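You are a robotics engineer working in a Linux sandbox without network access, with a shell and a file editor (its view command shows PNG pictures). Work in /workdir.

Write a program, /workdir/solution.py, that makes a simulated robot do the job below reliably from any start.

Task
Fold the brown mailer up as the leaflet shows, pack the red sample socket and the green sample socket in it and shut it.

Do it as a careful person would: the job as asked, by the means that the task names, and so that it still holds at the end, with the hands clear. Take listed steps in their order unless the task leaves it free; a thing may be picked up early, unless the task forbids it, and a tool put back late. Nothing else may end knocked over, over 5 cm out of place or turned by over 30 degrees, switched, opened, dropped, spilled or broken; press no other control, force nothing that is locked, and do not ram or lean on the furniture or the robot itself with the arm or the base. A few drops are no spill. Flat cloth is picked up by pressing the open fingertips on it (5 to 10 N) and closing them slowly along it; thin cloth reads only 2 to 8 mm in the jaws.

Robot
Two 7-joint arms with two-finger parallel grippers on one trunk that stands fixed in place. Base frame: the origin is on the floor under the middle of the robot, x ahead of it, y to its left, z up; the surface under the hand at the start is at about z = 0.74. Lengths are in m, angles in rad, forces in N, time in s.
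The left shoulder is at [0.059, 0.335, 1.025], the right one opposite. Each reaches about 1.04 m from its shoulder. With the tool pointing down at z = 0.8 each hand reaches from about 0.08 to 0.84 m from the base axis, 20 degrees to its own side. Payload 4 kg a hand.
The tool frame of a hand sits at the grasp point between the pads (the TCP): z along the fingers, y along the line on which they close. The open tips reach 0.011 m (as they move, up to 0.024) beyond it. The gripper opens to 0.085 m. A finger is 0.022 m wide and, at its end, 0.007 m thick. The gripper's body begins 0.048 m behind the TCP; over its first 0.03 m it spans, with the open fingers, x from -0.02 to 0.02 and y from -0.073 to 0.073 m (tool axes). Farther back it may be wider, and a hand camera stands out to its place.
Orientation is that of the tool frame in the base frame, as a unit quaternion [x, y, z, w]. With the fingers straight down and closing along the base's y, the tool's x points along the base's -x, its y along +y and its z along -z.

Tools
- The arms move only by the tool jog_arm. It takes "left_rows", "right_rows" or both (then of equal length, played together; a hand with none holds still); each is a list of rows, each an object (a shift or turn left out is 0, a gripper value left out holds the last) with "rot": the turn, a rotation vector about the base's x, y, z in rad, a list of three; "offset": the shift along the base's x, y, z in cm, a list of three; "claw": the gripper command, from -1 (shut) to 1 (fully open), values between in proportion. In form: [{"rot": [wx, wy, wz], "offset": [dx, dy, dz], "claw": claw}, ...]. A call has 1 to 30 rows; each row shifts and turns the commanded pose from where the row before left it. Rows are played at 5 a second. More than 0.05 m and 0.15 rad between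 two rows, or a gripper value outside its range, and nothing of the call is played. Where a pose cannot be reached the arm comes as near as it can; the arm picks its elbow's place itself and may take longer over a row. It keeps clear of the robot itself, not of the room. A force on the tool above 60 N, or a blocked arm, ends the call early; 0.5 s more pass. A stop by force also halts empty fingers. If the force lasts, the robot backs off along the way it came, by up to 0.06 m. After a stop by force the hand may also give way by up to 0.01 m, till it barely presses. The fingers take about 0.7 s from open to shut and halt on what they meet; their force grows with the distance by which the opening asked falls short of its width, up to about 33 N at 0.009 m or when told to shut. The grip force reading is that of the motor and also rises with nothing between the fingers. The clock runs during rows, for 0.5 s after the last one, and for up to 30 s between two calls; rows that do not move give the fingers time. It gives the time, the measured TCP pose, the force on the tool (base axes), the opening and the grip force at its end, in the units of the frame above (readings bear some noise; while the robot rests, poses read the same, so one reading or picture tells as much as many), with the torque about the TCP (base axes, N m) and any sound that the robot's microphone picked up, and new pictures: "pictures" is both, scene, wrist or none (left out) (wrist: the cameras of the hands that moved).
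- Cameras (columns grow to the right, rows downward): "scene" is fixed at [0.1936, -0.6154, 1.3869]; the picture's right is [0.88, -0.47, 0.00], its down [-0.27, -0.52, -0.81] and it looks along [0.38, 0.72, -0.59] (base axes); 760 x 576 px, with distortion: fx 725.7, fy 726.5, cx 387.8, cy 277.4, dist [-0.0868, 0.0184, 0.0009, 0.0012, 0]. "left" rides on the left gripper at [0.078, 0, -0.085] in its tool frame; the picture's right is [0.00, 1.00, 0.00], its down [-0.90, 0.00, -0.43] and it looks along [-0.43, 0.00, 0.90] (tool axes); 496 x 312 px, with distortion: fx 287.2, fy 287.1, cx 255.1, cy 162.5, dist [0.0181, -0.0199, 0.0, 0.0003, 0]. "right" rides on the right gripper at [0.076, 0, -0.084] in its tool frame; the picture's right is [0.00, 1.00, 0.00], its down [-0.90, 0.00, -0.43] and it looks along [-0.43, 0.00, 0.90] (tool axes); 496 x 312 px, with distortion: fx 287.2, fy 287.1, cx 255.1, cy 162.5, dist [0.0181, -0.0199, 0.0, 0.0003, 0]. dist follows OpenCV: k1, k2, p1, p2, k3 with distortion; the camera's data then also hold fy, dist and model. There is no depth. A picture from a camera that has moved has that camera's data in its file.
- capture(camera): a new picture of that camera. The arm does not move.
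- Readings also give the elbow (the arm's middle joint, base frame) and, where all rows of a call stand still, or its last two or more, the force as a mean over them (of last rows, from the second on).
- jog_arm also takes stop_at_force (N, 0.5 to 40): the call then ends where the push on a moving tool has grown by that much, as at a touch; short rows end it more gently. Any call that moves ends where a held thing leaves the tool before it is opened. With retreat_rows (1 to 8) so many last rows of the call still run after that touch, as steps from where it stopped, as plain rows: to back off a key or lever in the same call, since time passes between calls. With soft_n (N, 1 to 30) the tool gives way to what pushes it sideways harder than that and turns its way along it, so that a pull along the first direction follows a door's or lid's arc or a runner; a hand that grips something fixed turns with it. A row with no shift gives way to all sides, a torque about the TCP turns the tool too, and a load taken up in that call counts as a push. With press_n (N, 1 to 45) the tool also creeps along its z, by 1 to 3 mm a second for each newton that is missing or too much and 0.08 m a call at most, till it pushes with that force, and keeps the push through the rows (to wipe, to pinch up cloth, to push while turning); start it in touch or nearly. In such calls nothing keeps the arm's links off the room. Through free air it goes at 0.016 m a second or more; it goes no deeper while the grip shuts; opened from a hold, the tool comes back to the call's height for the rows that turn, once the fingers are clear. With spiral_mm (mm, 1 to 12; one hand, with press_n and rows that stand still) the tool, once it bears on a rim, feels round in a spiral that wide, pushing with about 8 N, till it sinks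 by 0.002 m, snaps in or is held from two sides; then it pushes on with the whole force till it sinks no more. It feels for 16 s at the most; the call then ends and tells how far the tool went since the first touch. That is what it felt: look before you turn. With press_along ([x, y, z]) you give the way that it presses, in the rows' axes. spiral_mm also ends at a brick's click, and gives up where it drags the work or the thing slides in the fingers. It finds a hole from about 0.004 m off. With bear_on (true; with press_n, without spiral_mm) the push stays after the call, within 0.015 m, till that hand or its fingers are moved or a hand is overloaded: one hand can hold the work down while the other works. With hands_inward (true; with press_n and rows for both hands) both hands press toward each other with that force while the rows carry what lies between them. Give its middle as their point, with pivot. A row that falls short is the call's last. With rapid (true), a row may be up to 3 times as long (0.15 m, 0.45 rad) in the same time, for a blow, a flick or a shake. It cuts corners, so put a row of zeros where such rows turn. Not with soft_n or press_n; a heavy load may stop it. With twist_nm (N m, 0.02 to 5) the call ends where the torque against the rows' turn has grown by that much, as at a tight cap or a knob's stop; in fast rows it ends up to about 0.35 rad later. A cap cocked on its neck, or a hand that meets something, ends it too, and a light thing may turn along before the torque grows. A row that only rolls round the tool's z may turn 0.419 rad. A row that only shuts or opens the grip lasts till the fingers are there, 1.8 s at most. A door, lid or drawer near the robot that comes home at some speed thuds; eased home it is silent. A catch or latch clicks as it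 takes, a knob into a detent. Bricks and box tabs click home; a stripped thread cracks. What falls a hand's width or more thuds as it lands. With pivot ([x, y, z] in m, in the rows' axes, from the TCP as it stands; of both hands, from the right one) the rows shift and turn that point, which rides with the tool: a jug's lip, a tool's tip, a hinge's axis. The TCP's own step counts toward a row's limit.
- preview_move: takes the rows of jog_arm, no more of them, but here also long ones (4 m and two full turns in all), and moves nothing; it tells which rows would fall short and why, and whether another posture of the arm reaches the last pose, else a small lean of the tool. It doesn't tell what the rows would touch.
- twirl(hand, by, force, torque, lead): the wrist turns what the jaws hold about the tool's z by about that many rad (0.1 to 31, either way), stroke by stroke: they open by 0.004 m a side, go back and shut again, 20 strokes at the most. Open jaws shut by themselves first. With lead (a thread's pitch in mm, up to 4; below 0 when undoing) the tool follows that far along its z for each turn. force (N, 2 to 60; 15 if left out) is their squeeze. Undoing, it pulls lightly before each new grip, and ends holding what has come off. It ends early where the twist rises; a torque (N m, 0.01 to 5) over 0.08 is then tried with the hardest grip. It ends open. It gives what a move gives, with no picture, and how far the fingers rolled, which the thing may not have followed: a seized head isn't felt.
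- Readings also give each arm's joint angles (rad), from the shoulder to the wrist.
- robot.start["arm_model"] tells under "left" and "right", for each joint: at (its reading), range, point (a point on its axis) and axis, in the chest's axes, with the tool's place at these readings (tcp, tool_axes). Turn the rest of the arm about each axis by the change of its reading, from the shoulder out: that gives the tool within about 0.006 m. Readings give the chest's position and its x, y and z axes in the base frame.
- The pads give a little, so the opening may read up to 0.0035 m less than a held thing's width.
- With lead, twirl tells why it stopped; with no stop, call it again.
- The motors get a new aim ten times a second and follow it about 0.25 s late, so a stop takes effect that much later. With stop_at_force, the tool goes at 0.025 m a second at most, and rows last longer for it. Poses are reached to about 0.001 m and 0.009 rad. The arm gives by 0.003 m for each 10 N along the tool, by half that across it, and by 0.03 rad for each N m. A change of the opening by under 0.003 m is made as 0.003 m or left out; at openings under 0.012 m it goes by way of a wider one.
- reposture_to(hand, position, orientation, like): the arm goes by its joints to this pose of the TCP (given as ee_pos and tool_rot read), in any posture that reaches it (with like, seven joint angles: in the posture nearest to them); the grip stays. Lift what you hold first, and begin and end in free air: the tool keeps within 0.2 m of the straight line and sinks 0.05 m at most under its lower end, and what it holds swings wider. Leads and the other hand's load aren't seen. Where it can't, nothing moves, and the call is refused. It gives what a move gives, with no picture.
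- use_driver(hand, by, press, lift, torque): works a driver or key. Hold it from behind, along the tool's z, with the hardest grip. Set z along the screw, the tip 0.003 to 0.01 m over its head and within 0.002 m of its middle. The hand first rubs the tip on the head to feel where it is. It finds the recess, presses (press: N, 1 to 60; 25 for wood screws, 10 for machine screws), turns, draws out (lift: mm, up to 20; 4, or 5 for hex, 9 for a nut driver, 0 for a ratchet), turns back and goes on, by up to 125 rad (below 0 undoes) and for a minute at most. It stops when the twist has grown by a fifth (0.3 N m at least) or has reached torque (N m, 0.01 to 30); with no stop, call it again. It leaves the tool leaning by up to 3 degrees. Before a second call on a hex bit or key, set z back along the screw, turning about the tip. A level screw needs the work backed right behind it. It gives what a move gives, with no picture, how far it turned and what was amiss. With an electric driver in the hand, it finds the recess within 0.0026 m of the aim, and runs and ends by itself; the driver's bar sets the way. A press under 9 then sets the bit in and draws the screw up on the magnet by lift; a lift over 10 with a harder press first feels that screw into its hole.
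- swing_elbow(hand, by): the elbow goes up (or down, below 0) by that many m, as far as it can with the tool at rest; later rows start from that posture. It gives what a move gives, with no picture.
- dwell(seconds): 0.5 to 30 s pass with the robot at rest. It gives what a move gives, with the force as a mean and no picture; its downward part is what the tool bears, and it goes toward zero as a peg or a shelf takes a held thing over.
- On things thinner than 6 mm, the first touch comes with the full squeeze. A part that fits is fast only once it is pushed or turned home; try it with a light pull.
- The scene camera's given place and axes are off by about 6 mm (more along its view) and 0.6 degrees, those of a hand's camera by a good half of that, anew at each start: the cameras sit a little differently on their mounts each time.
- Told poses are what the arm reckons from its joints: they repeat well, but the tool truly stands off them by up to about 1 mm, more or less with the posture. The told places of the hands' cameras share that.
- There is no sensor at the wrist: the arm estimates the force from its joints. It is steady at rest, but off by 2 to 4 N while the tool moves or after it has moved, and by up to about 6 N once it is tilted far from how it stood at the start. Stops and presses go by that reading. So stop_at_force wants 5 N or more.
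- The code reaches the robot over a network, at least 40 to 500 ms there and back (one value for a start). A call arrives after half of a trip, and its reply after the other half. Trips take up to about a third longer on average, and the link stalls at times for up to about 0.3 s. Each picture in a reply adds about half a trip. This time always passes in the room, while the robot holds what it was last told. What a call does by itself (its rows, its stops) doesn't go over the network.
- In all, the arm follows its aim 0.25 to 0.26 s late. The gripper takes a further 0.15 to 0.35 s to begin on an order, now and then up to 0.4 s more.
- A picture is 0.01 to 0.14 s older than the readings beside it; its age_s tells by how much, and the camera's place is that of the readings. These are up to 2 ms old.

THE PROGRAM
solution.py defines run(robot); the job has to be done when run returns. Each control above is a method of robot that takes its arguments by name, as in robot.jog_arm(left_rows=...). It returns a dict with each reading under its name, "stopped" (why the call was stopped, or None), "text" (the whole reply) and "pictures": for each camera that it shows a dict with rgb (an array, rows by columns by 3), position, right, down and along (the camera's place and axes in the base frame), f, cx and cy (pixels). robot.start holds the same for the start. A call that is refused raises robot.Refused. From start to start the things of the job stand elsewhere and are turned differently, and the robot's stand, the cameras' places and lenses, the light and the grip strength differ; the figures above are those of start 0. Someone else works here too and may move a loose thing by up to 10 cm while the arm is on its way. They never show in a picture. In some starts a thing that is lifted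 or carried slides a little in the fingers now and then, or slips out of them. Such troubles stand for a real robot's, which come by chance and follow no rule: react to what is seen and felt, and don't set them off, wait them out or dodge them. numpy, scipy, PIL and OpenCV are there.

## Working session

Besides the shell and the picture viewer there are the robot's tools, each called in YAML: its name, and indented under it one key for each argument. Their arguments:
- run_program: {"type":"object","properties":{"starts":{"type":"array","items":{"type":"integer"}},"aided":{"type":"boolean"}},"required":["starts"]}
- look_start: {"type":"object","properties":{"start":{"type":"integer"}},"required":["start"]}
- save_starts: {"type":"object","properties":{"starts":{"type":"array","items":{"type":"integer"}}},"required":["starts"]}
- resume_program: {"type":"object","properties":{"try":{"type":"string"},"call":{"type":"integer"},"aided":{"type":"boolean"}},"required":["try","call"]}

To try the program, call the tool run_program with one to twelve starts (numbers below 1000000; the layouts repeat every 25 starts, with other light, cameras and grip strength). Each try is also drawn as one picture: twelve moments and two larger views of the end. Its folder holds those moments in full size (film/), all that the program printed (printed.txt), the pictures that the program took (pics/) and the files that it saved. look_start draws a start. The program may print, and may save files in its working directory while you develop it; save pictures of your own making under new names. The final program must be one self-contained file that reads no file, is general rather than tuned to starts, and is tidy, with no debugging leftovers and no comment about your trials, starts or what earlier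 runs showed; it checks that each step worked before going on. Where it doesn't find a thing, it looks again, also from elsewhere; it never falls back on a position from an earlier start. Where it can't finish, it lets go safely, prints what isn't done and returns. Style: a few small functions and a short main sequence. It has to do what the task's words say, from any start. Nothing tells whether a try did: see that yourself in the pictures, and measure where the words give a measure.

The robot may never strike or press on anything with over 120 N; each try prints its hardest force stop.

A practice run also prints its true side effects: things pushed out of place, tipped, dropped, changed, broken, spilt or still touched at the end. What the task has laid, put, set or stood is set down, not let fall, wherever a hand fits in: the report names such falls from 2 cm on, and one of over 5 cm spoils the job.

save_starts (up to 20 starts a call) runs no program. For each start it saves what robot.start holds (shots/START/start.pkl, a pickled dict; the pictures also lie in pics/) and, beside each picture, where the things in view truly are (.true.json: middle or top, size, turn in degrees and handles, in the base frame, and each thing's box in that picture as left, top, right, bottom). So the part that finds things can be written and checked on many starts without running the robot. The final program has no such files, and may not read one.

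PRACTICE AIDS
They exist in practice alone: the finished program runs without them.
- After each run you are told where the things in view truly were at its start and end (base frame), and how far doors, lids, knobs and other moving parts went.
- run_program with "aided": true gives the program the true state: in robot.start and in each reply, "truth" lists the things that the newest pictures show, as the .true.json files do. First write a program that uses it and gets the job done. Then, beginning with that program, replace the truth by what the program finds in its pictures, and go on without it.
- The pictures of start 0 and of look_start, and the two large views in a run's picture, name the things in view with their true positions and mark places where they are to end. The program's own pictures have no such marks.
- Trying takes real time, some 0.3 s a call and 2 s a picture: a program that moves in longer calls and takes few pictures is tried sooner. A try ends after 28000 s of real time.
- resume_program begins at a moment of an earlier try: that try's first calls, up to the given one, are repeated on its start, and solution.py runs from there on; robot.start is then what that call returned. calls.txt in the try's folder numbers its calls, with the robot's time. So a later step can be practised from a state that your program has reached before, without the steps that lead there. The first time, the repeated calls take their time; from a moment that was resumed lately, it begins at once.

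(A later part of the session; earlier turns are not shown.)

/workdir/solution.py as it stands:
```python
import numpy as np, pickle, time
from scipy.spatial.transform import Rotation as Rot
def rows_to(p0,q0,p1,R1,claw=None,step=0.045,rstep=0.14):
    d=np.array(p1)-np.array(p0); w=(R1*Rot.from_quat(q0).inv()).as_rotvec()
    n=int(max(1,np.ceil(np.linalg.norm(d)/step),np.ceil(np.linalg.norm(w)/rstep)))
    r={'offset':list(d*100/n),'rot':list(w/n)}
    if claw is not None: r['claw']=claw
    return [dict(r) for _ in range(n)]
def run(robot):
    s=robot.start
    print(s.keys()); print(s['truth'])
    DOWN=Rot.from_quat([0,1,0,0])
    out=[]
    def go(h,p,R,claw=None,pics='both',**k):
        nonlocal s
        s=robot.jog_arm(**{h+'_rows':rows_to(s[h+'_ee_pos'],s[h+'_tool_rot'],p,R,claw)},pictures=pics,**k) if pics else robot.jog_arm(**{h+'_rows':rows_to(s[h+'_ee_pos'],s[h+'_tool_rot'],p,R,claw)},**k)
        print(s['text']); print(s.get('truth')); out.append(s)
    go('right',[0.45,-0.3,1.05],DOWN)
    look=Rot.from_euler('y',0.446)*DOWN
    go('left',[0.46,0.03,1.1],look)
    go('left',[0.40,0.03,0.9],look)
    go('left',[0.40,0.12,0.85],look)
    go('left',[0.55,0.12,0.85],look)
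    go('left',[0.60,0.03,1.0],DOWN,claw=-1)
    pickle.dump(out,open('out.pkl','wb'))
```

View /workdir/v/a.png

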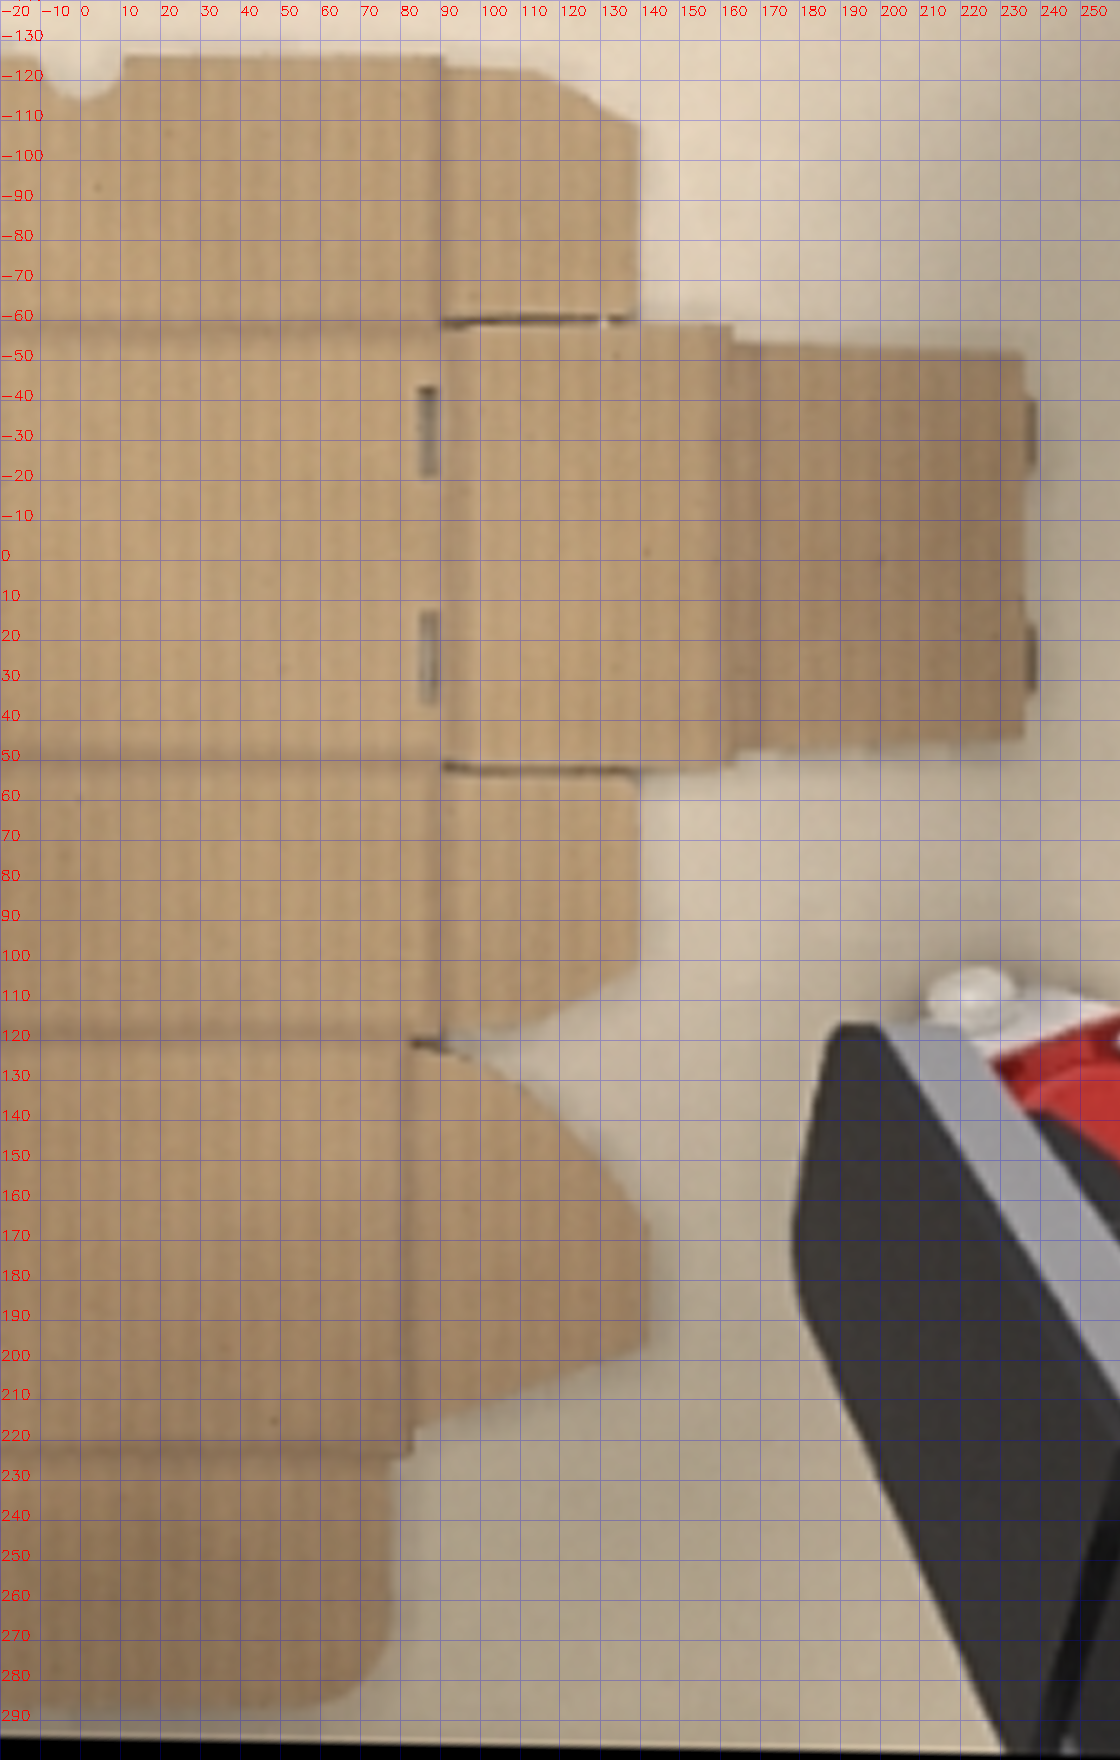

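View /workdir/v/b.png

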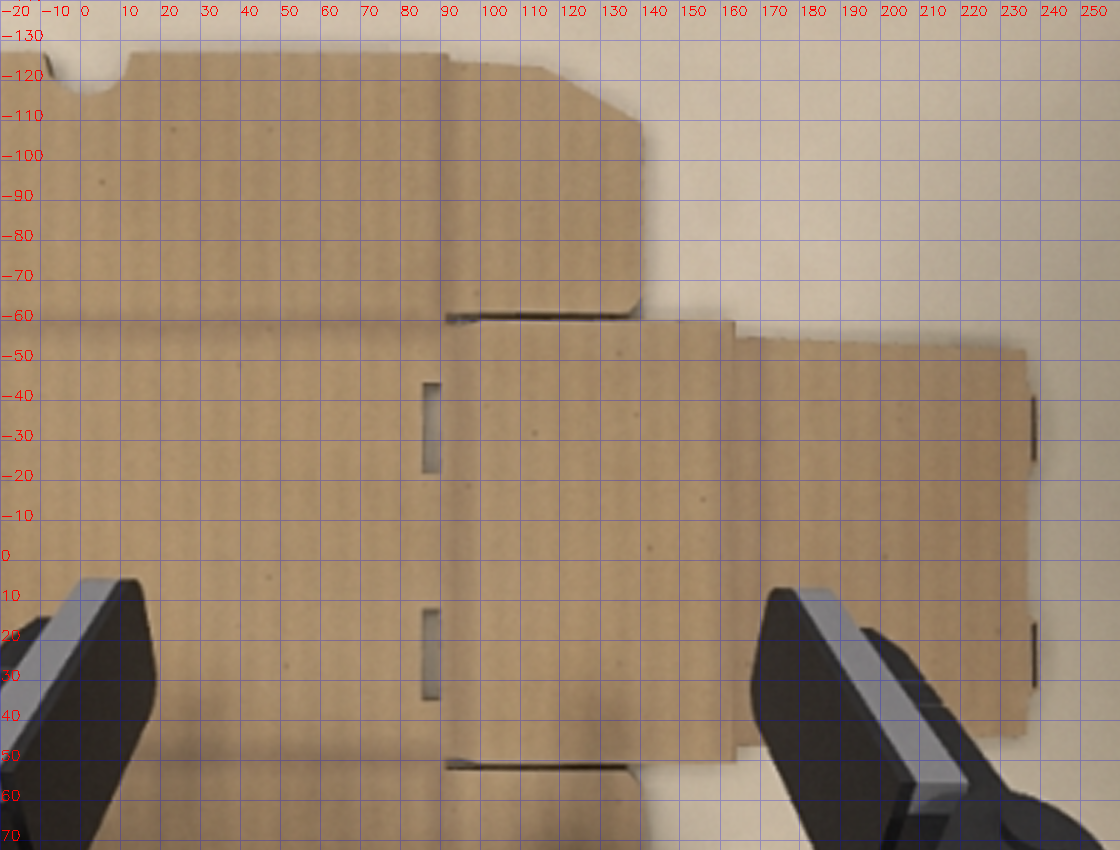

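```bash
cd /workdir
cat > dev/lib0.py <<'E'
import numpy as np, pickle, cv2
from scipy.spatial.transform import Rotation as Rot, Slerp
TIP=24.0
def ry(d): return Rot.from_euler('y',d,degrees=True)
def rx(d): return Rot.from_euler('x',d,degrees=True)
def rz(d): return Rot.from_euler('z',d,degrees=True)
DOWN=Rot.from_quat([0,1,0,0])
def ori(yaw=0,lx=0,ly=0):
    "yaw of hand (0: camera toward -x), hand's body leaning toward +x by lx and toward +y by ly"
    return rx(-ly)*ry(lx)*rz(yaw)*DOWN
def claw(mm): return float(np.clip(mm/85*2-1,-1,1))
class Rig:
    def __init__(s,robot):
        s.r=robot; s.s=robot.start; s.log=open('log.txt','w'); s.n=0; s.keep=[]
        s.cmd={}
    def frame(s,c,yaw):
        s.o=np.array([c[0],c[1],0.740]); s.R=rz(yaw)
    def p(s,*a): print(*a,file=s.log,flush=True)
    def tip(s,h):
        R=Rot.from_quat(s.s[h+'_tool_rot']); p=np.array(s.s[h+'_ee_pos'])+R.apply([0,0,TIP/1000])
        return s.R.inv().apply(p-s.o)*1000, s.R.inv()*R
    def force(s,h): return s.R.inv().apply(s.s[h+'_ft_force'])
    def rows(s,h,way,step=40,rstep=7.5):
        p,R=s.tip(h); out=[]
        tcp=lambda p,R: p-R.apply([0,0,TIP])
        for w in way:
            p1=p if w[0] is None else np.array(w[0],float); R1=R if len(w)<2 or w[1] is None else w[1]
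            c=w[2] if len(w)>2 else None
            dw=(R1*R.inv()).as_rotvec()
            n=int(max(1,np.ceil(np.linalg.norm(p1-p)/step),np.ceil(np.degrees(np.linalg.norm(dw))/rstep)))
            if len(w)>3: n=max(n,w[3])
            pp,RR=p,R
            for i in range(1,n+1):
                pi=p+(p1-p)*i/n; Ri=Rot.from_rotvec(dw*i/n)*R
                r={'offset':list(s.R.apply(tcp(pi,Ri)-tcp(pp,RR))/10),'rot':list(s.R.apply(dw/n))}
                if c is not None: r['claw']=claw(c)
                out.append(r); pp,RR=pi,Ri
            p,R=p1,R1
        return out
    def go(s,left=None,right=None,step=40,tag='',**k):
        rows={h+'_rows':s.rows(h,w,step) for h,w in (('left',left),('right',right)) if w}
        n=max(map(len,rows.values()))
        for v in rows.values(): v+= [{} for _ in range(n-len(v))]
        pics=k.pop('pictures',None)
        for i in range(0,n,30):
            kk=dict(k)
            if pics and i+30>=n: kk['pictures']=pics
            s.s=s.r.jog_arm(**{a:v[i:i+30] for a,v in rows.items()},**kk); s.n+=1
            s.report(tag,[a[:-5] for a in rows],bool(kk.get('pictures')))
            if s.s['stopped']: break
        return s.s['stopped']
    def report(s,tag,hs,pics=False):
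        t=f"#{s.n} {tag} t={s.s['clock']}"
        for h in hs: t+=f" {h[0]}:{np.round(s.tip(h)[0],1)} F{np.round(s.force(h),1)} o{s.s[h+'_opening']*1000:.1f}"
        extra=[l for l in s.s['text'].split('\n') if not l.startswith(('clock','left_','right_','chest','left joints','right joints'))]
        s.p(t,' | '.join(extra)[:400])
        if pics: s.keep.append((tag,s.s)); s.truth()
    def snap(s,cam,tag=''):
        s.s=s.r.capture(camera=cam); s.n+=1; s.keep.append((tag,s.s)); s.p(f'#{s.n} snap',cam,tag); s.truth()
    def truth(s):
        t=''
        for x in sorted(s.s.get('truth',[]),key=lambda x:x['name']):
            n=x['name']
            if n=='brown mailer': t=f"M{np.round(s.R.inv().apply(np.array(x['centre'])-s.o)*1000)} yaw{x['yaw']} tilt{x['tilt']} "+t
            elif n.startswith('brown mailer') and 'now' in x and abs(x['now'])>0.5:
                t+=n[13:].replace('left ','L').replace('right ','R').replace(' wall','').replace(' ','')+f"={x['now']:.0f} "
        s.p('    ',t)
    def done(s):
        pickle.dump(s.keep,open('keep.pkl','wb'))
E
cat > dev/e1.py <<'E'
def run(robot):
    g=Rig(robot); g.frame((0.390,0.028),1.1)
    try:
        g.go(left=[((0,30,120),ori(0,0,15),0)],right=[((0,-248,120),ori(0,0,-8),0)],tag='above')
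        g.go(left=[((0,30,15),None)],right=[((0,-252,15),None)])
        g.go(right=[((0,-252,-5),None)],stop_at_force=5,tag='touch table')
        g.go(right=[(None,None,None,3)],tag='zero')
        g.go(right=[(None,None,None,3)],tag='zero')
        z0=g.tip('right')[0][2]
        g.go(left=[((0,30,-5),None)],stop_at_force=5,tag='touch base')
        g.go(left=[(None,None,None,5)],press_n=12,bear_on=True,tag='bear')
        g.go(right=[((0,-252,z0+1.5),None)],tag='up')
        g.go(right=[((0,-235,z0+1.5),None,None,17)],stop_at_force=5,tag='edge',pictures='both')
        p=g.tip('right')[0]
        L=-93.3-p[1]
        def arc(a,dl=0): return ((0,-93.3-(L-dl)*np.cos(np.radians(a)),p[2]+(L-dl)*np.sin(np.radians(a))),None)
        g.go(right=[arc(a,0.5+a*0.2) for a in range(1,7)],tag='lift',pictures='both')
        g.go(right=[arc(a,0.5+a*0.5) for a in range(8,22,2)],tag='lift',pictures='both')
        g.snap('left')
    finally: g.done()
E
cat dev/lib0.py dev/e1.py > solution.py
```

```text
(no output)
```

run_program:
  starts: [0]
  aided: true

```text
start 0: the program ran to its end; ended at 19 s after 12 calls; force stops 0; side effects: sample box is still touched; picture: runs/004_start0/film.png
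truly, at the start (base frame, m): brown mailer middle [0.39, 0.028, 0.741], turned -89.0 degrees; red sample socket middle [0.523, 0.255, 0.768], turned -69.0 degrees; brown mailer inside top [0.394, 0.028, 0.743], turned -89.0 degrees; green sample socket middle [0.615, -0.22, 0.768], turned -145.0 degrees; socket lid middle [0.526, 0.257, 0.794], turned to -0.0 degrees (shut 0.0, open 115.0); brown mailer left back ear middle [0.475, 0.143, 0.741], turned to 0.0 degrees (shut 90.0, open 0.0); brown mailer left inner wall middle [0.387, 0.231, 0.741], turned to 0.0 degrees (shut 90.0, open 0.0); brown mailer left wall top middle [0.387, 0.193, 0.741], turned to 0.0 degrees (shut 90.0, open 0.0); brown mailer left lid wing middle [0.564, 0.138, 0.741], turned to 0.0 degrees (shut 90.0, open 0.0); brown mailer left outer wall middle [0.388, 0.156, 0.741], turned to -0.0 degrees (shut 90.0, open 0.0); yellow plug middle [0.444, 0.392, 0.746], turned 90.0 degrees; brown mailer right wall top middle [0.393, -0.138, 0.741], turned to 0.0 degrees (shut 90.0, open 0.0); brown mailer right inner wall middle [0.393, -0.175, 0.741], turned to 0.0 degrees (shut 90.0, open 0.0); brown mailer right outer wall middle [0.392, -0.1, 0.741], turned to -0.0 degrees (shut 90.0, open 0.0); brown mailer right back ear middle [0.479, -0.085, 0.741], turned to 0.0 degrees (shut 90.0, open 0.0); green plug middle [0.392, 0.392, 0.746], turned 90.0 degrees
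truly, at the end (base frame, m): brown mailer middle [0.39, 0.027, 0.741], turned -89.0 degrees; red sample socket middle [0.523, 0.255, 0.768], turned -69.0 degrees; brown mailer inside top [0.394, 0.027, 0.743], turned -89.0 degrees; green sample socket middle [0.615, -0.22, 0.768], turned -145.0 degrees; brown mailer right inner wall middle [0.394, -0.176, 0.742], turned to -0.0 degrees (shut 90.0, open 0.0); brown mailer right wall top middle [0.393, -0.138, 0.742], turned to -0.0 degrees (shut 90.0, open 0.0); brown mailer left outer wall middle [0.388, 0.155, 0.741], turned to 0.0 degrees (shut 90.0, open 0.0); brown mailer front wall middle [0.302, 0.026, 0.742], turned to 0.0 degrees (shut 90.0, open 0.0); brown mailer back wall middle [0.479, 0.029, 0.741], turned to 0.0 degrees (shut 90.0, open 0.0); brown mailer right outer wall middle [0.392, -0.101, 0.742], turned to 0.0 degrees (shut 90.0, open 0.0); brown mailer left front ear middle [0.301, 0.14, 0.742], turned to 0.0 degrees (shut 90.0, open 0.0); brown mailer left back ear middle [0.475, 0.143, 0.741], turned to 0.0 degrees (shut 90.0, open 0.0); brown mailer left wall top middle [0.388, 0.193, 0.742], turned to -0.0 degrees (shut 90.0, open 0.0); brown mailer right front ear middle [0.305, -0.088, 0.742], turned to 0.0 degrees (shut 90.0, open 0.0); brown mailer right back ear middle [0.479, -0.085, 0.742], turned to 0.0 degrees (shut 90.0, open 0.0); caged glass middle [0.463, -0.345, 0.794], turned 0.0 degrees
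truly, parts that move: socket lid turns from 0 (shut) to 115 (open) degrees: -0 at the start, -0 to -0 on the way, -0 at the end; brown mailer left back ear turns from 90 (shut) to 0 (open) degrees: 0 at the start, 0 to 0 on the way, 0 at the end; brown mailer left inner wall turns from 90 (shut) to 0 (open) degrees: 0 at the start, 0 to 0 on the way, 0 at the end; brown mailer left wall top turns from 90 (shut) to 0 (open) degrees: 0 at the start, 0 to 0 on the way, -0 at the end; brown mailer left lid wing turns from 90 (shut) to 0 (open) degrees: 0 at the start, 0 to 0 on the way, 0 at the end; brown mailer left outer wall turns from 90 (shut) to 0 (open) degrees: -0 at the start, -0 to -0 on the way, 0 at the end; brown mailer right wall top turns from 90 (shut) to 0 (open) degrees: 0 at the start, 0 to 0 on the way, -0 at the end; brown mailer right inner wall turns from 90 (shut) to 0 (open) degrees: 0 at the start, 0 to 0 on the way, -0 at the end
```

```bash
cd /workdir; cat $(ls -d runs/* | tail -1)/log.txt
```

```text
#1 above t=2.0 l:[-1.000e-01  3.030e+01  1.195e+02] F[0.  0.3 0.3] o0.0 r:[  -0.4 -247.8  120.3] F[ 1.8 -0.  -0.3] o0.0 
#2  t=3.3 l:[ 0.1 29.8 15.2] F[-0.4 -0.9  0.5] o0.0 r:[   0.3 -252.    14.6] F[ 1.5 -0.5  0.3] o0.0 
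#3 touch table t=4.8 r:[-2.000e-01 -2.519e+02  2.000e-01] F[1.6 0.8 1.2] o0.0 stopped in row 1 (right hand): the force on the tool changed by as much as was asked; the commanded pose now lies on the row's line, as far along as the tool got
#4 zero t=5.9 r:[   0.5 -252.4    0.3] F[1.4 0.9 0.2] o0.0 
#5 zero t=7.1 r:[   0.5 -252.4    0.3] F[1.4 0.9 0.2] o0.0 
#6 touch base t=8.5 l:[ 0.2 30.2  3.8] F[-0.8 -0.1  0.5] o0.0 stopped in row 1 (left hand): the force on the tool changed by as much as was asked; the commanded pose now lies on the row's line, as far along as the tool got
#7 bear t=10.1 l:[ 0.5 29.9  3. ] F[-2.5  3.2 11.5] o0.0 
#8 up t=10.8 r:[ 1.00e-01 -2.52e+02  2.00e+00] F[ 1.2  0.9 -0.1] o0.0 
#9 edge t=14.6 r:[ 2.00e-01 -2.38e+02  2.60e+00] F[1.3 1.1 0.6] o0.0 stopped in row 16 (right hand): the force on the tool changed by as much as was asked; the commanded pose now lies on the row's line, as far along as the tool got
     M[-0. -1.  1.] yaw-89.0 tilt0 
#10 lift t=16.4 r:[   0.3 -235.7   16.7] F[0.8 0.5 0.6] o0.0 
     M[-0. -1.  1.] yaw-89.0 tilt0 
#11 lift t=18.5 r:[ 1.000e-01 -2.194e+02  4.850e+01] F[ 1.5  0.5 -0.9] o0.0 
     M[-0. -1.  1.] yaw-89.0 tilt0 
#12 snap left 
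     M[-0. -1.  1.] yaw-89.0 tilt0 
```

View /workdir/runs/004_start0/film.png

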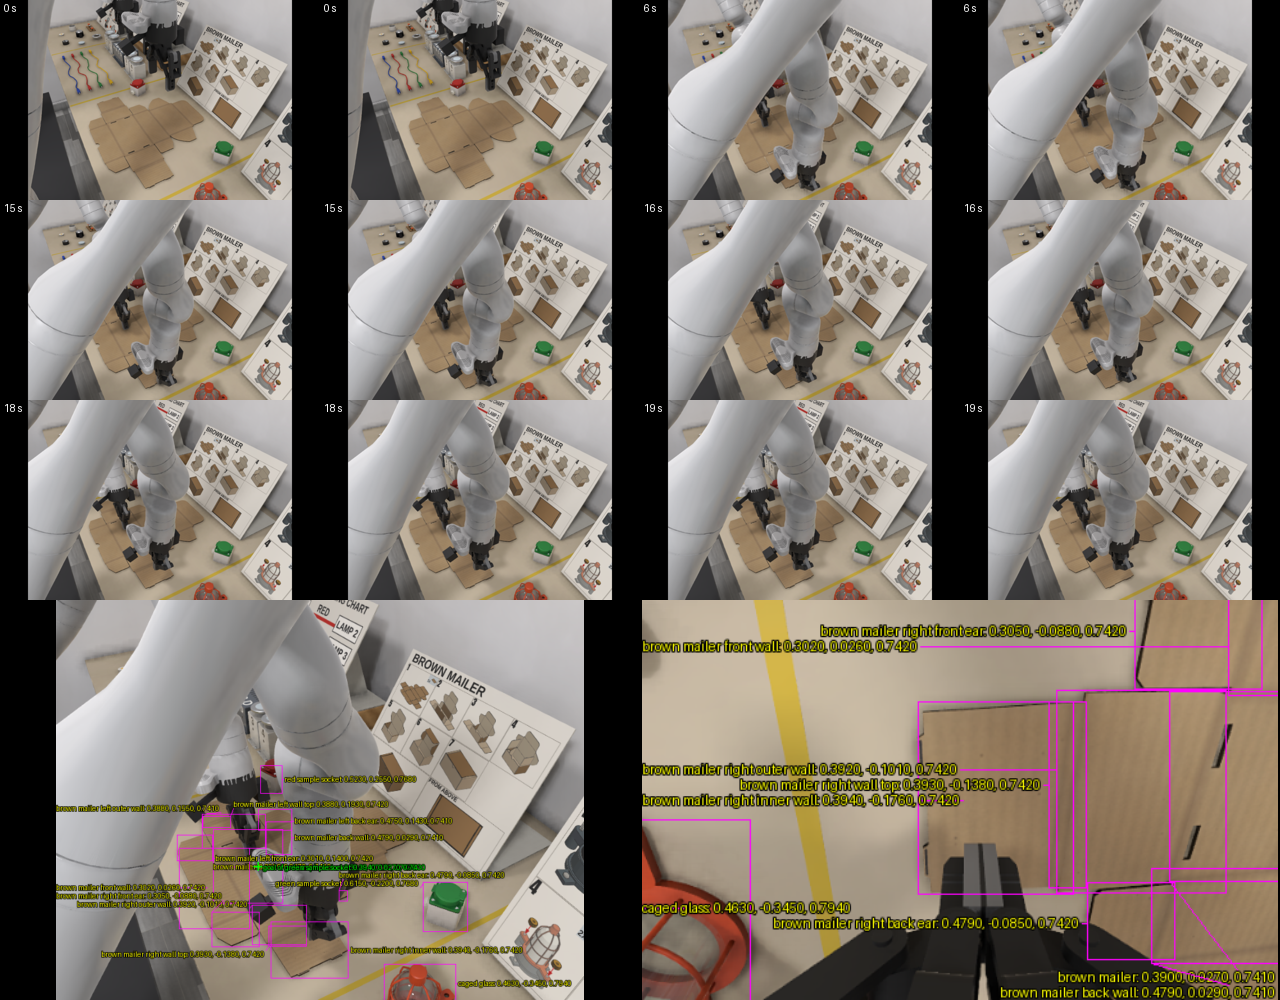

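```bash
cd /workdir; python3 - <<'E'
s=open('dev/lib0.py').read()
s=s.replace("p,R=s.tip(h); out=[]","p,R=s.cmd.get(h) or s.tip(h); out=[]")
s=s.replace("            p,R=p1,R1\n        return out","            p,R=p1,R1\n        s.cmd[h]=(p,R)\n        return out")
s=s.replace("            if s.s['stopped']: break\n","            if s.s['stopped'] or 'press_n' in k or 'out of reach' in s.s['text']:\n                for a in rows: s.cmd.pop(a[:-5],None)\n                break\n")
s=s.replace("TIP=24.0","TIP=24.0\nnp.set_printoptions(suppress=True,precision=1)")
open('dev/lib0.py','w').write(s)
E
cat > dev/e2.py <<'E'
def run(robot):
    g=Rig(robot); g.frame((0.390,0.028),1.1)
    try:
        # left camera looks along -y at the right hand
        L=rz(0)*rx(-60)*rz(90)*DOWN
        g.go(right=[((0,-160,120),ori(0),0)],left=[((0,120,200),ori(90),85),((0,20,100),ori(90,0,60))],tag='a',pictures='wrist')
        g.go(right=[((0,-160,120),ori(-90),0)],tag='b'); g.snap('left')
        g.go(right=[((0,-160,120),ori(-90),85,5)],tag='b'); g.snap('left')
        g.go(right=[((0,-100,170),ori(-90),0,5)],tag='b'); g.snap('left')
        g.go(right=[((0,-100,170),ori(0),0,5)],tag='b'); g.snap('left')
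        g.go(right=[((0,-250,50),ori(0),0,5)],tag='b'); g.snap('left')
    finally: g.done()
E
cat dev/lib0.py dev/e2.py > solution.py
```

```text
(no output)
```

run_program:
  starts: [0]

```text
start 0: the program ran to its end; ended at 17 s after 11 calls; force stops 0; side effects: none; picture: runs/005_start0/film.png
truly, at the start (base frame, m): brown mailer middle [0.39, 0.028, 0.741], turned -89.0 degrees; red sample socket middle [0.523, 0.255, 0.768], turned -69.0 degrees; brown mailer inside top [0.394, 0.028, 0.743], turned -89.0 degrees; green sample socket middle [0.615, -0.22, 0.768], turned -145.0 degrees; socket lid middle [0.526, 0.257, 0.794], turned to -0.0 degrees (shut 0.0, open 115.0); brown mailer left back ear middle [0.475, 0.143, 0.741], turned to 0.0 degrees (shut 90.0, open 0.0); brown mailer left inner wall middle [0.387, 0.231, 0.741], turned to 0.0 degrees (shut 90.0, open 0.0); brown mailer left wall top middle [0.387, 0.193, 0.741], turned to 0.0 degrees (shut 90.0, open 0.0); brown mailer left lid wing middle [0.564, 0.138, 0.741], turned to 0.0 degrees (shut 90.0, open 0.0); brown mailer left outer wall middle [0.388, 0.156, 0.741], turned to -0.0 degrees (shut 90.0, open 0.0); yellow plug middle [0.444, 0.392, 0.746], turned 90.0 degrees; brown mailer right wall top middle [0.393, -0.138, 0.741], turned to 0.0 degrees (shut 90.0, open 0.0); brown mailer right inner wall middle [0.393, -0.175, 0.741], turned to 0.0 degrees (shut 90.0, open 0.0); brown mailer right outer wall middle [0.392, -0.1, 0.741], turned to -0.0 degrees (shut 90.0, open 0.0); brown mailer right back ear middle [0.479, -0.085, 0.741], turned to 0.0 degrees (shut 90.0, open 0.0); green plug middle [0.392, 0.392, 0.746], turned 90.0 degrees
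truly, at the end (base frame, m): brown mailer middle [0.39, 0.028, 0.741], turned -89.0 degrees; red sample socket middle [0.523, 0.255, 0.768], turned -69.0 degrees; brown mailer inside top [0.394, 0.028, 0.743], turned -89.0 degrees; green sample socket middle [0.615, -0.22, 0.768], turned -145.0 degrees; brown mailer right inner wall middle [0.393, -0.175, 0.741], turned to 0.0 degrees (shut 90.0, open 0.0); brown mailer right wall top middle [0.393, -0.138, 0.741], turned to 0.0 degrees (shut 90.0, open 0.0); brown mailer left outer wall middle [0.388, 0.156, 0.741], turned to -0.0 degrees (shut 90.0, open 0.0); brown mailer right outer wall middle [0.392, -0.1, 0.741], turned to -0.0 degrees (shut 90.0, open 0.0); caged glass middle [0.463, -0.345, 0.794], turned 0.0 degrees; thumb nut middle [0.313, -0.325, 0.747], turned -90.0 degrees; brown mailer front wall middle [0.302, 0.026, 0.741], turned to 0.0 degrees (shut 90.0, open 0.0); brown mailer back wall middle [0.479, 0.029, 0.741], turned to -0.0 degrees (shut 90.0, open 0.0); brown mailer left front ear middle [0.301, 0.14, 0.741], turned to -0.0 degrees (shut 90.0, open 0.0); brown mailer left back ear middle [0.475, 0.143, 0.741], turned to 0.0 degrees (shut 90.0, open 0.0); brown mailer left wall top middle [0.387, 0.193, 0.741], turned to 0.0 degrees (shut 90.0, open 0.0); brown mailer right back ear middle [0.479, -0.085, 0.741], turned to 0.0 degrees (shut 90.0, open 0.0)
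truly, parts that move: socket lid turns from 0 (shut) to 115 (open) degrees: -0 at the start, -0 to -0 on the way, -0 at the end; brown mailer left back ear turns from 90 (shut) to 0 (open) degrees: 0 at the start, 0 to 0 on the way, 0 at the end; brown mailer left inner wall turns from 90 (shut) to 0 (open) degrees: 0 at the start, 0 to 0 on the way, 0 at the end; brown mailer left wall top turns from 90 (shut) to 0 (open) degrees: 0 at the start, 0 to 0 on the way, 0 at the end; brown mailer left lid wing turns from 90 (shut) to 0 (open) degrees: 0 at the start, 0 to 0 on the way, 0 at the end; brown mailer left outer wall turns from 90 (shut) to 0 (open) degrees: -0 at the start, -0 to -0 on the way, -0 at the end; brown mailer right wall top turns from 90 (shut) to 0 (open) degrees: 0 at the start, 0 to 0 on the way, 0 at the end; brown mailer right inner wall turns from 90 (shut) to 0 (open) degrees: 0 at the start, 0 to 0 on the way, 0 at the end
```

```bash
cd /workdir; cat > dev/sheet.py <<'E'
import sys,glob,pickle,cv2,numpy as np
# sheet.py [run] cams cols scale [from:to]
run=sys.argv[1]; run=sorted(glob.glob('runs/*'))[int(run)] if run.startswith('-') else glob.glob(f'runs/{int(run):03d}_*')[0]
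cams=sys.argv[2].split(','); cols=int(sys.argv[3]); sc=float(sys.argv[4])
fs=[f for f in sorted(glob.glob(run+'/pics/*.png')) if any(f.endswith('_'+c+'.png') for c in cams) and '/000_' not in f]
if len(sys.argv)>5: fs=eval('fs['+sys.argv[5]+']') if ':' in sys.argv[5] else [fs[int(i)] for i in sys.argv[5].split(',')]
ims=[]
for f in fs:
    im=cv2.imread(f); H=int(312*sc); W=int(496*sc)
    k=min(H/im.shape[0],W/im.shape[1]); im=cv2.resize(im,None,fx=k,fy=k,interpolation=cv2.INTER_AREA if k<1 else cv2.INTER_CUBIC)
    o=np.zeros((H,W,3),np.uint8); o[:im.shape[0],:im.shape[1]]=im[:H,:W]
    cv2.putText(o,f.split('/')[-1][:-4],(4,16),0,0.5,(0,0,255),2); ims.append(o)
while len(ims)%cols: ims.append(ims[0]*0)
cv2.imwrite('v/a.png',np.vstack([np.hstack(ims[i:i+cols]) for i in range(0,len(ims),cols)]))
print(run,len(fs))
E
cat $(ls -d runs/* | tail -1)/log.txt; python3 dev/sheet.py -1 left 3 1.25
```

```text
#1 a t=4.8 l:[-0.2 19.8 99.7] F[ 1.1 -0.4  0.9] o85.3 r:[  -0.4 -160.4  120.4] F[ 2.  -0.3 -0.4] o0.0 
     
#2 b t=7.8 r:[   0.4 -160.7  120.1] F[1.3 0.4 1.5] o0.0 
#3 snap left 
     
#4 b t=10.4 r:[  -0.  -160.2  120.2] F[1.1 0.4 1.4] o85.3 
#5 snap left 
     
#6 b t=12.1 r:[   0.2 -100.1  170.3] F[ 1.1  1.1 -0.1] o0.0 
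#7 snap left 
     
#8 b t=15.2 r:[   0.4 -100.2  170.6] F[ 1.3 -2.   0. ] o0.0 
#9 snap left 
     
#10 b t=16.9 r:[  -0.4 -251.1   50. ] F[1.  1.2 0. ] o0.0 
#11 snap left 
     
runs/005_start0 6
```

View /workdir/v/a.png

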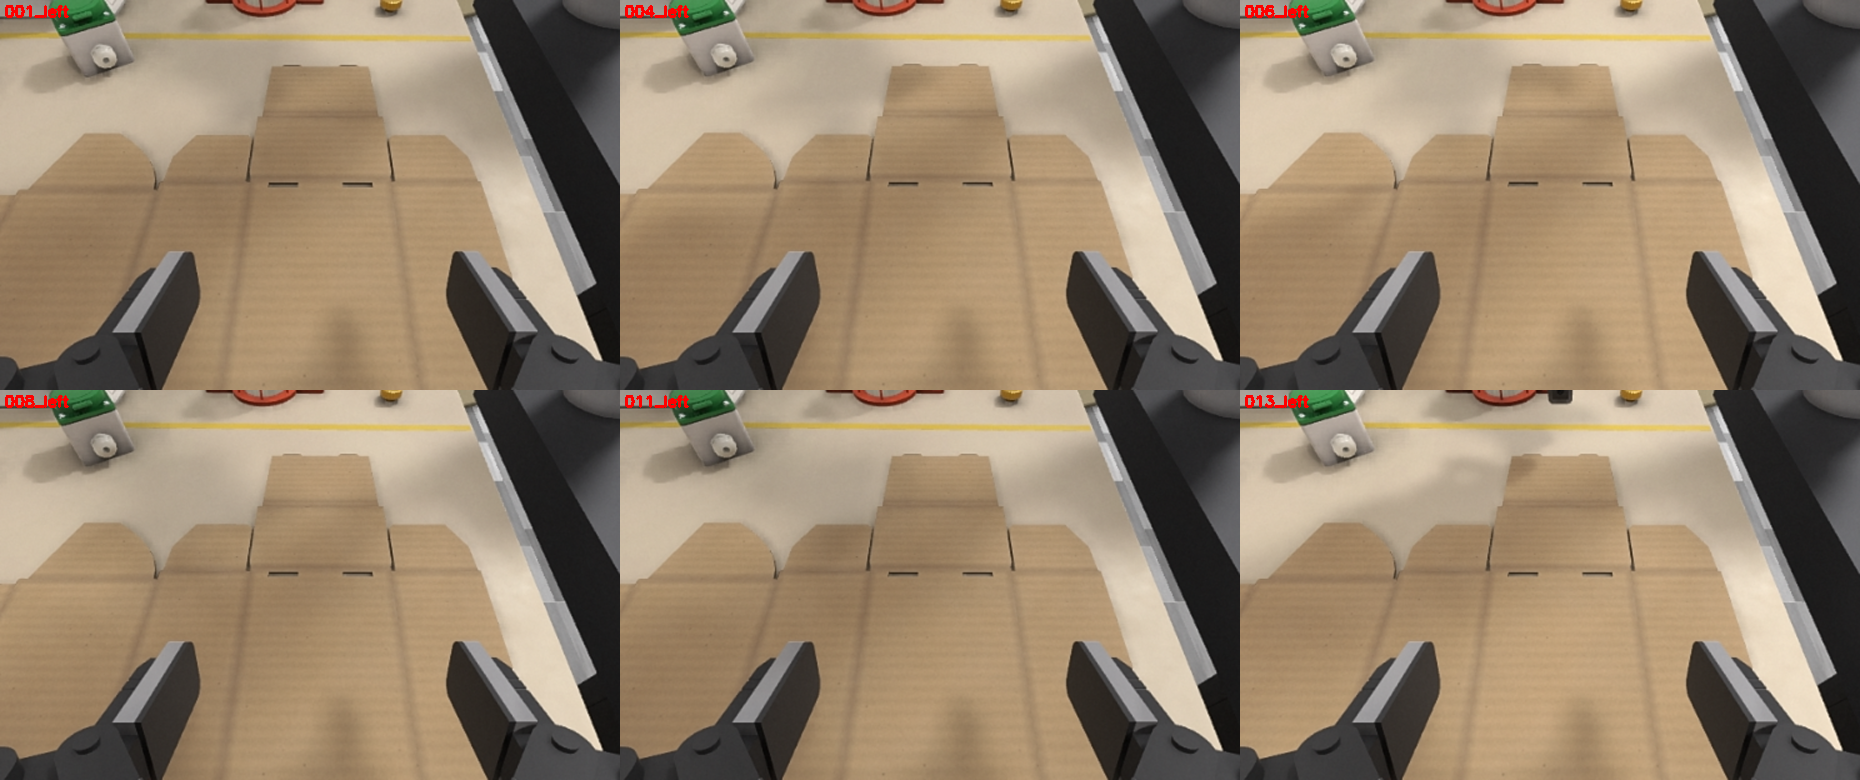

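```bash
cd /workdir; cat > dev/e2.py <<'E'
def run(robot):
    g=Rig(robot); g.frame((0.390,0.028),1.1)
    try:
        g.go(right=[((0,-160,120),ori(0),0)],left=[((0,120,250),ori(90),85),((0,50,200),ori(90,0,90))],tag='a',pictures='wrist')
        g.go(right=[((0,-160,120),ori(-90),0)],tag='b'); g.snap('left')
        g.go(right=[((0,-160,120),ori(-90),85,5)],tag='b'); g.snap('left')
        g.go(right=[((0,-50,190),ori(-90),0,5)],tag='b'); g.snap('left')
        g.go(right=[((0,-50,190),ori(0),0,5)],tag='b'); g.snap('left')
        g.go(right=[((0,-250,50),ori(0),0,5)],tag='b'); g.snap('left')
        g.go(left=[((0,30,150),ori(0,0,15),0)],right=[((0,-248,50),ori(0,0,-3),0)],tag='above')
        g.go(left=[((0,30,15),None)],right=[((0,-252,15),None)])
        g.go(right=[((0,-252,-5),None)],stop_at_force=5,tag='touch table')
        z0=g.tip('right')[0][2]
        g.go(left=[((0,30,-5),None)],stop_at_force=5,tag='touch base')
        g.go(left=[(None,None,None,5)],press_n=15,bear_on=True,tag='bear')
        g.go(right=[((0,-252,z0-0.2),None)],tag='down')
        for y in (-246,-244,-243,-242,-241): g.go(right=[((0,y,z0-0.2),None)],tag='edge')
        g.snap('right')
        p=g.cmd['right'][0]
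        L=-93.3-p[1]
        def arc(a,dl=0): return ((0,-93.3-(L-dl)*np.cos(np.radians(a)),p[2]+(L-dl)*np.sin(np.radians(a))),None)
        g.go(right=[arc(a,a*0.1) for a in range(1,7)],tag='lift',pictures='wrist')
        g.go(right=[arc(a,(a-5)*0.5) for a in range(8,22,2)],tag='lift',pictures='wrist')
    finally: g.done()
E
cat dev/lib0.py dev/e2.py > solution.py
```

```text
(no output)
```

run_program:
  starts: [0]
  aided: true

```text
start 0: the program ran to its end; ended at 36 s after 25 calls; force stops 0; side effects: sample box is still touched; sample box right inner is still touched; picture: runs/006_start0/film.png
truly, at the start (base frame, m): brown mailer middle [0.39, 0.028, 0.741], turned -89.0 degrees; red sample socket middle [0.523, 0.255, 0.768], turned -69.0 degrees; brown mailer inside top [0.394, 0.028, 0.743], turned -89.0 degrees; green sample socket middle [0.615, -0.22, 0.768], turned -145.0 degrees; socket lid middle [0.526, 0.257, 0.794], turned to -0.0 degrees (shut 0.0, open 115.0); brown mailer left back ear middle [0.475, 0.143, 0.741], turned to 0.0 degrees (shut 90.0, open 0.0); brown mailer left inner wall middle [0.387, 0.231, 0.741], turned to 0.0 degrees (shut 90.0, open 0.0); brown mailer left wall top middle [0.387, 0.193, 0.741], turned to 0.0 degrees (shut 90.0, open 0.0); brown mailer left lid wing middle [0.564, 0.138, 0.741], turned to 0.0 degrees (shut 90.0, open 0.0); brown mailer left outer wall middle [0.388, 0.156, 0.741], turned to -0.0 degrees (shut 90.0, open 0.0); yellow plug middle [0.444, 0.392, 0.746], turned 90.0 degrees; brown mailer right wall top middle [0.393, -0.138, 0.741], turned to 0.0 degrees (shut 90.0, open 0.0); brown mailer right inner wall middle [0.393, -0.175, 0.741], turned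 to 0.0 degrees (shut 90.0, open 0.0); brown mailer right outer wall middle [0.392, -0.1, 0.741], turned to -0.0 degrees (shut 90.0, open 0.0); brown mailer right back ear middle [0.479, -0.085, 0.741], turned to 0.0 degrees (shut 90.0, open 0.0); green plug middle [0.392, 0.392, 0.746], turned 90.0 degrees
truly, at the end (base frame, m): brown mailer middle [0.39, 0.027, 0.741], turned -89.0 degrees; red sample socket middle [0.523, 0.255, 0.768], turned -69.0 degrees; green sample socket middle [0.615, -0.22, 0.768], turned -145.0 degrees; brown mailer right inner wall middle [0.393, -0.168, 0.769], turned to 15.0 degrees (shut 90.0, open 0.0); brown mailer right wall top middle [0.393, -0.138, 0.747], turned to 18.3 degrees (shut 90.0, open 0.0); brown mailer left outer wall middle [0.388, 0.155, 0.741], turned to 0.0 degrees (shut 90.0, open 0.0); brown mailer front wall middle [0.302, 0.026, 0.742], turned to 0.0 degrees (shut 90.0, open 0.0); brown mailer back wall middle [0.479, 0.029, 0.741], turned to 0.0 degrees (shut 90.0, open 0.0); brown mailer left front ear middle [0.302, 0.14, 0.742], turned to 0.0 degrees (shut 90.0, open 0.0); brown mailer left back ear middle [0.476, 0.143, 0.741], turned to 0.0 degrees (shut 90.0, open 0.0); brown mailer right outer wall middle [0.392, -0.101, 0.744], turned to 3.8 degrees (shut 90.0, open 0.0); brown mailer left wall top middle [0.388, 0.193, 0.742], turned to -0.0 degrees (shut 90.0, open 0.0); brown mailer right back ear middle [0.479, -0.085, 0.741], turned to 0.0 degrees (shut 90.0, open 0.0); brown mailer right front ear middle [0.305, -0.088, 0.742], turned to 0.0 degrees (shut 90.0, open 0.0); thumb nut middle [0.313, -0.325, 0.747], turned -90.0 degrees; caged glass middle [0.463, -0.345, 0.794], turned 0.0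 degrees
truly, parts that move: socket lid turns from 0 (shut) to 115 (open) degrees: -0 at the start, -0 to -0 on the way, -0 at the end; brown mailer left back ear turns from 90 (shut) to 0 (open) degrees: 0 at the start, 0 to 0 on the way, 0 at the end; brown mailer left inner wall turns from 90 (shut) to 0 (open) degrees: 0 at the start, 0 to 0 on the way, 0 at the end; brown mailer left wall top turns from 90 (shut) to 0 (open) degrees: 0 at the start, 0 to 0 on the way, -0 at the end; brown mailer left lid wing turns from 90 (shut) to 0 (open) degrees: 0 at the start, 0 to 0 on the way, 0 at the end; brown mailer left outer wall turns from 90 (shut) to 0 (open) degrees: -0 at the start, -0 to -0 on the way, 0 at the end; brown mailer right wall top turns from 90 (shut) to 0 (open) degrees: 0 at the start, 0 to 18.3 on the way, 18.3 at the end; brown mailer right inner wall turns from 90 (shut) to 0 (open) degrees: 0 at the start, 0 to 15 on the way, 15 at the end
```

```bash
cd /workdir; tail -n +18 $(ls -d runs/* | tail -1)/log.txt; python3 dev/sheet.py -1 left,right 3 1.25
```

```text
#12 above t=21.8 l:[  0.5  30.8 150.7] F[ 1.4 -0.7  0.1] o0.0 r:[  -0.2 -248.5   50.3] F[2.  0.5 0.3] o0.0 
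#13  t=23.1 l:[ 0.4 29.7 14.6] F[-0.3  0.4  0.1] o0.0 r:[  -0.5 -252.2   15.2] F[0.5 0.6 1.1] o0.0 
#14 touch table t=24.6 r:[  -0.1 -252.2    0.2] F[0.4 1.1 2.5] o0.0 stopped in row 1 (right hand): the force on the tool changed by as much as was asked; the commanded pose now lies on the row's line, as far along as the tool got
#15 touch base t=26.0 l:[ 0.2 30.3  3.9] F[-1.1  0.9  1.3] o0.0 stopped in row 1 (left hand): the force on the tool changed by as much as was asked; the commanded pose now lies on the row's line, as far along as the tool got
#16 bear t=27.6 l:[ 0.5 29.7  3.1] F[-3.   5.2 13.6] o0.0 
#17 down t=28.4 r:[  -0.1 -252.3    0.2] F[0.6 0.8 1.3] o0.0 
#18 edge t=29.1 r:[   0.6 -245.8    0.4] F[1.  0.5 1.9] o0.0 
#19 edge t=29.9 r:[  -0.4 -244.3    0.2] F[0.9 0.1 1.4] o0.0 
#20 edge t=30.6 r:[   0.7 -242.9    0.2] F[ 1.1 -0.   1.2] o0.0 
#21 edge t=31.4 r:[   0.5 -242.6    0.1] F[ 2.5 -2.3  1.4] o0.0 
#22 edge t=32.2 r:[   0.5 -242.5    0.2] F[ 2.3 -2.3  1.4] o0.0 
#23 snap right 
     M[-0. -1.  1.] yaw-89.0 tilt0 
#24 lift t=34.0 r:[  -0.1 -241.2   15.5] F[ 1.5 -2.9  1. ] o0.0 
     M[-0. -1.  1.] yaw-89.0 tilt0 Rinner=3 Router=3 Rwalltop=3 
#25 lift t=36.0 r:[  -0.2 -227.3   47.7] F[ 0.3 -4.2  2.6] o0.0 
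     M[-0. -1.  1.] yaw-89.0 tilt0 Rinner=15 Router=4 Rwalltop=18 
runs/006_start0 10
```

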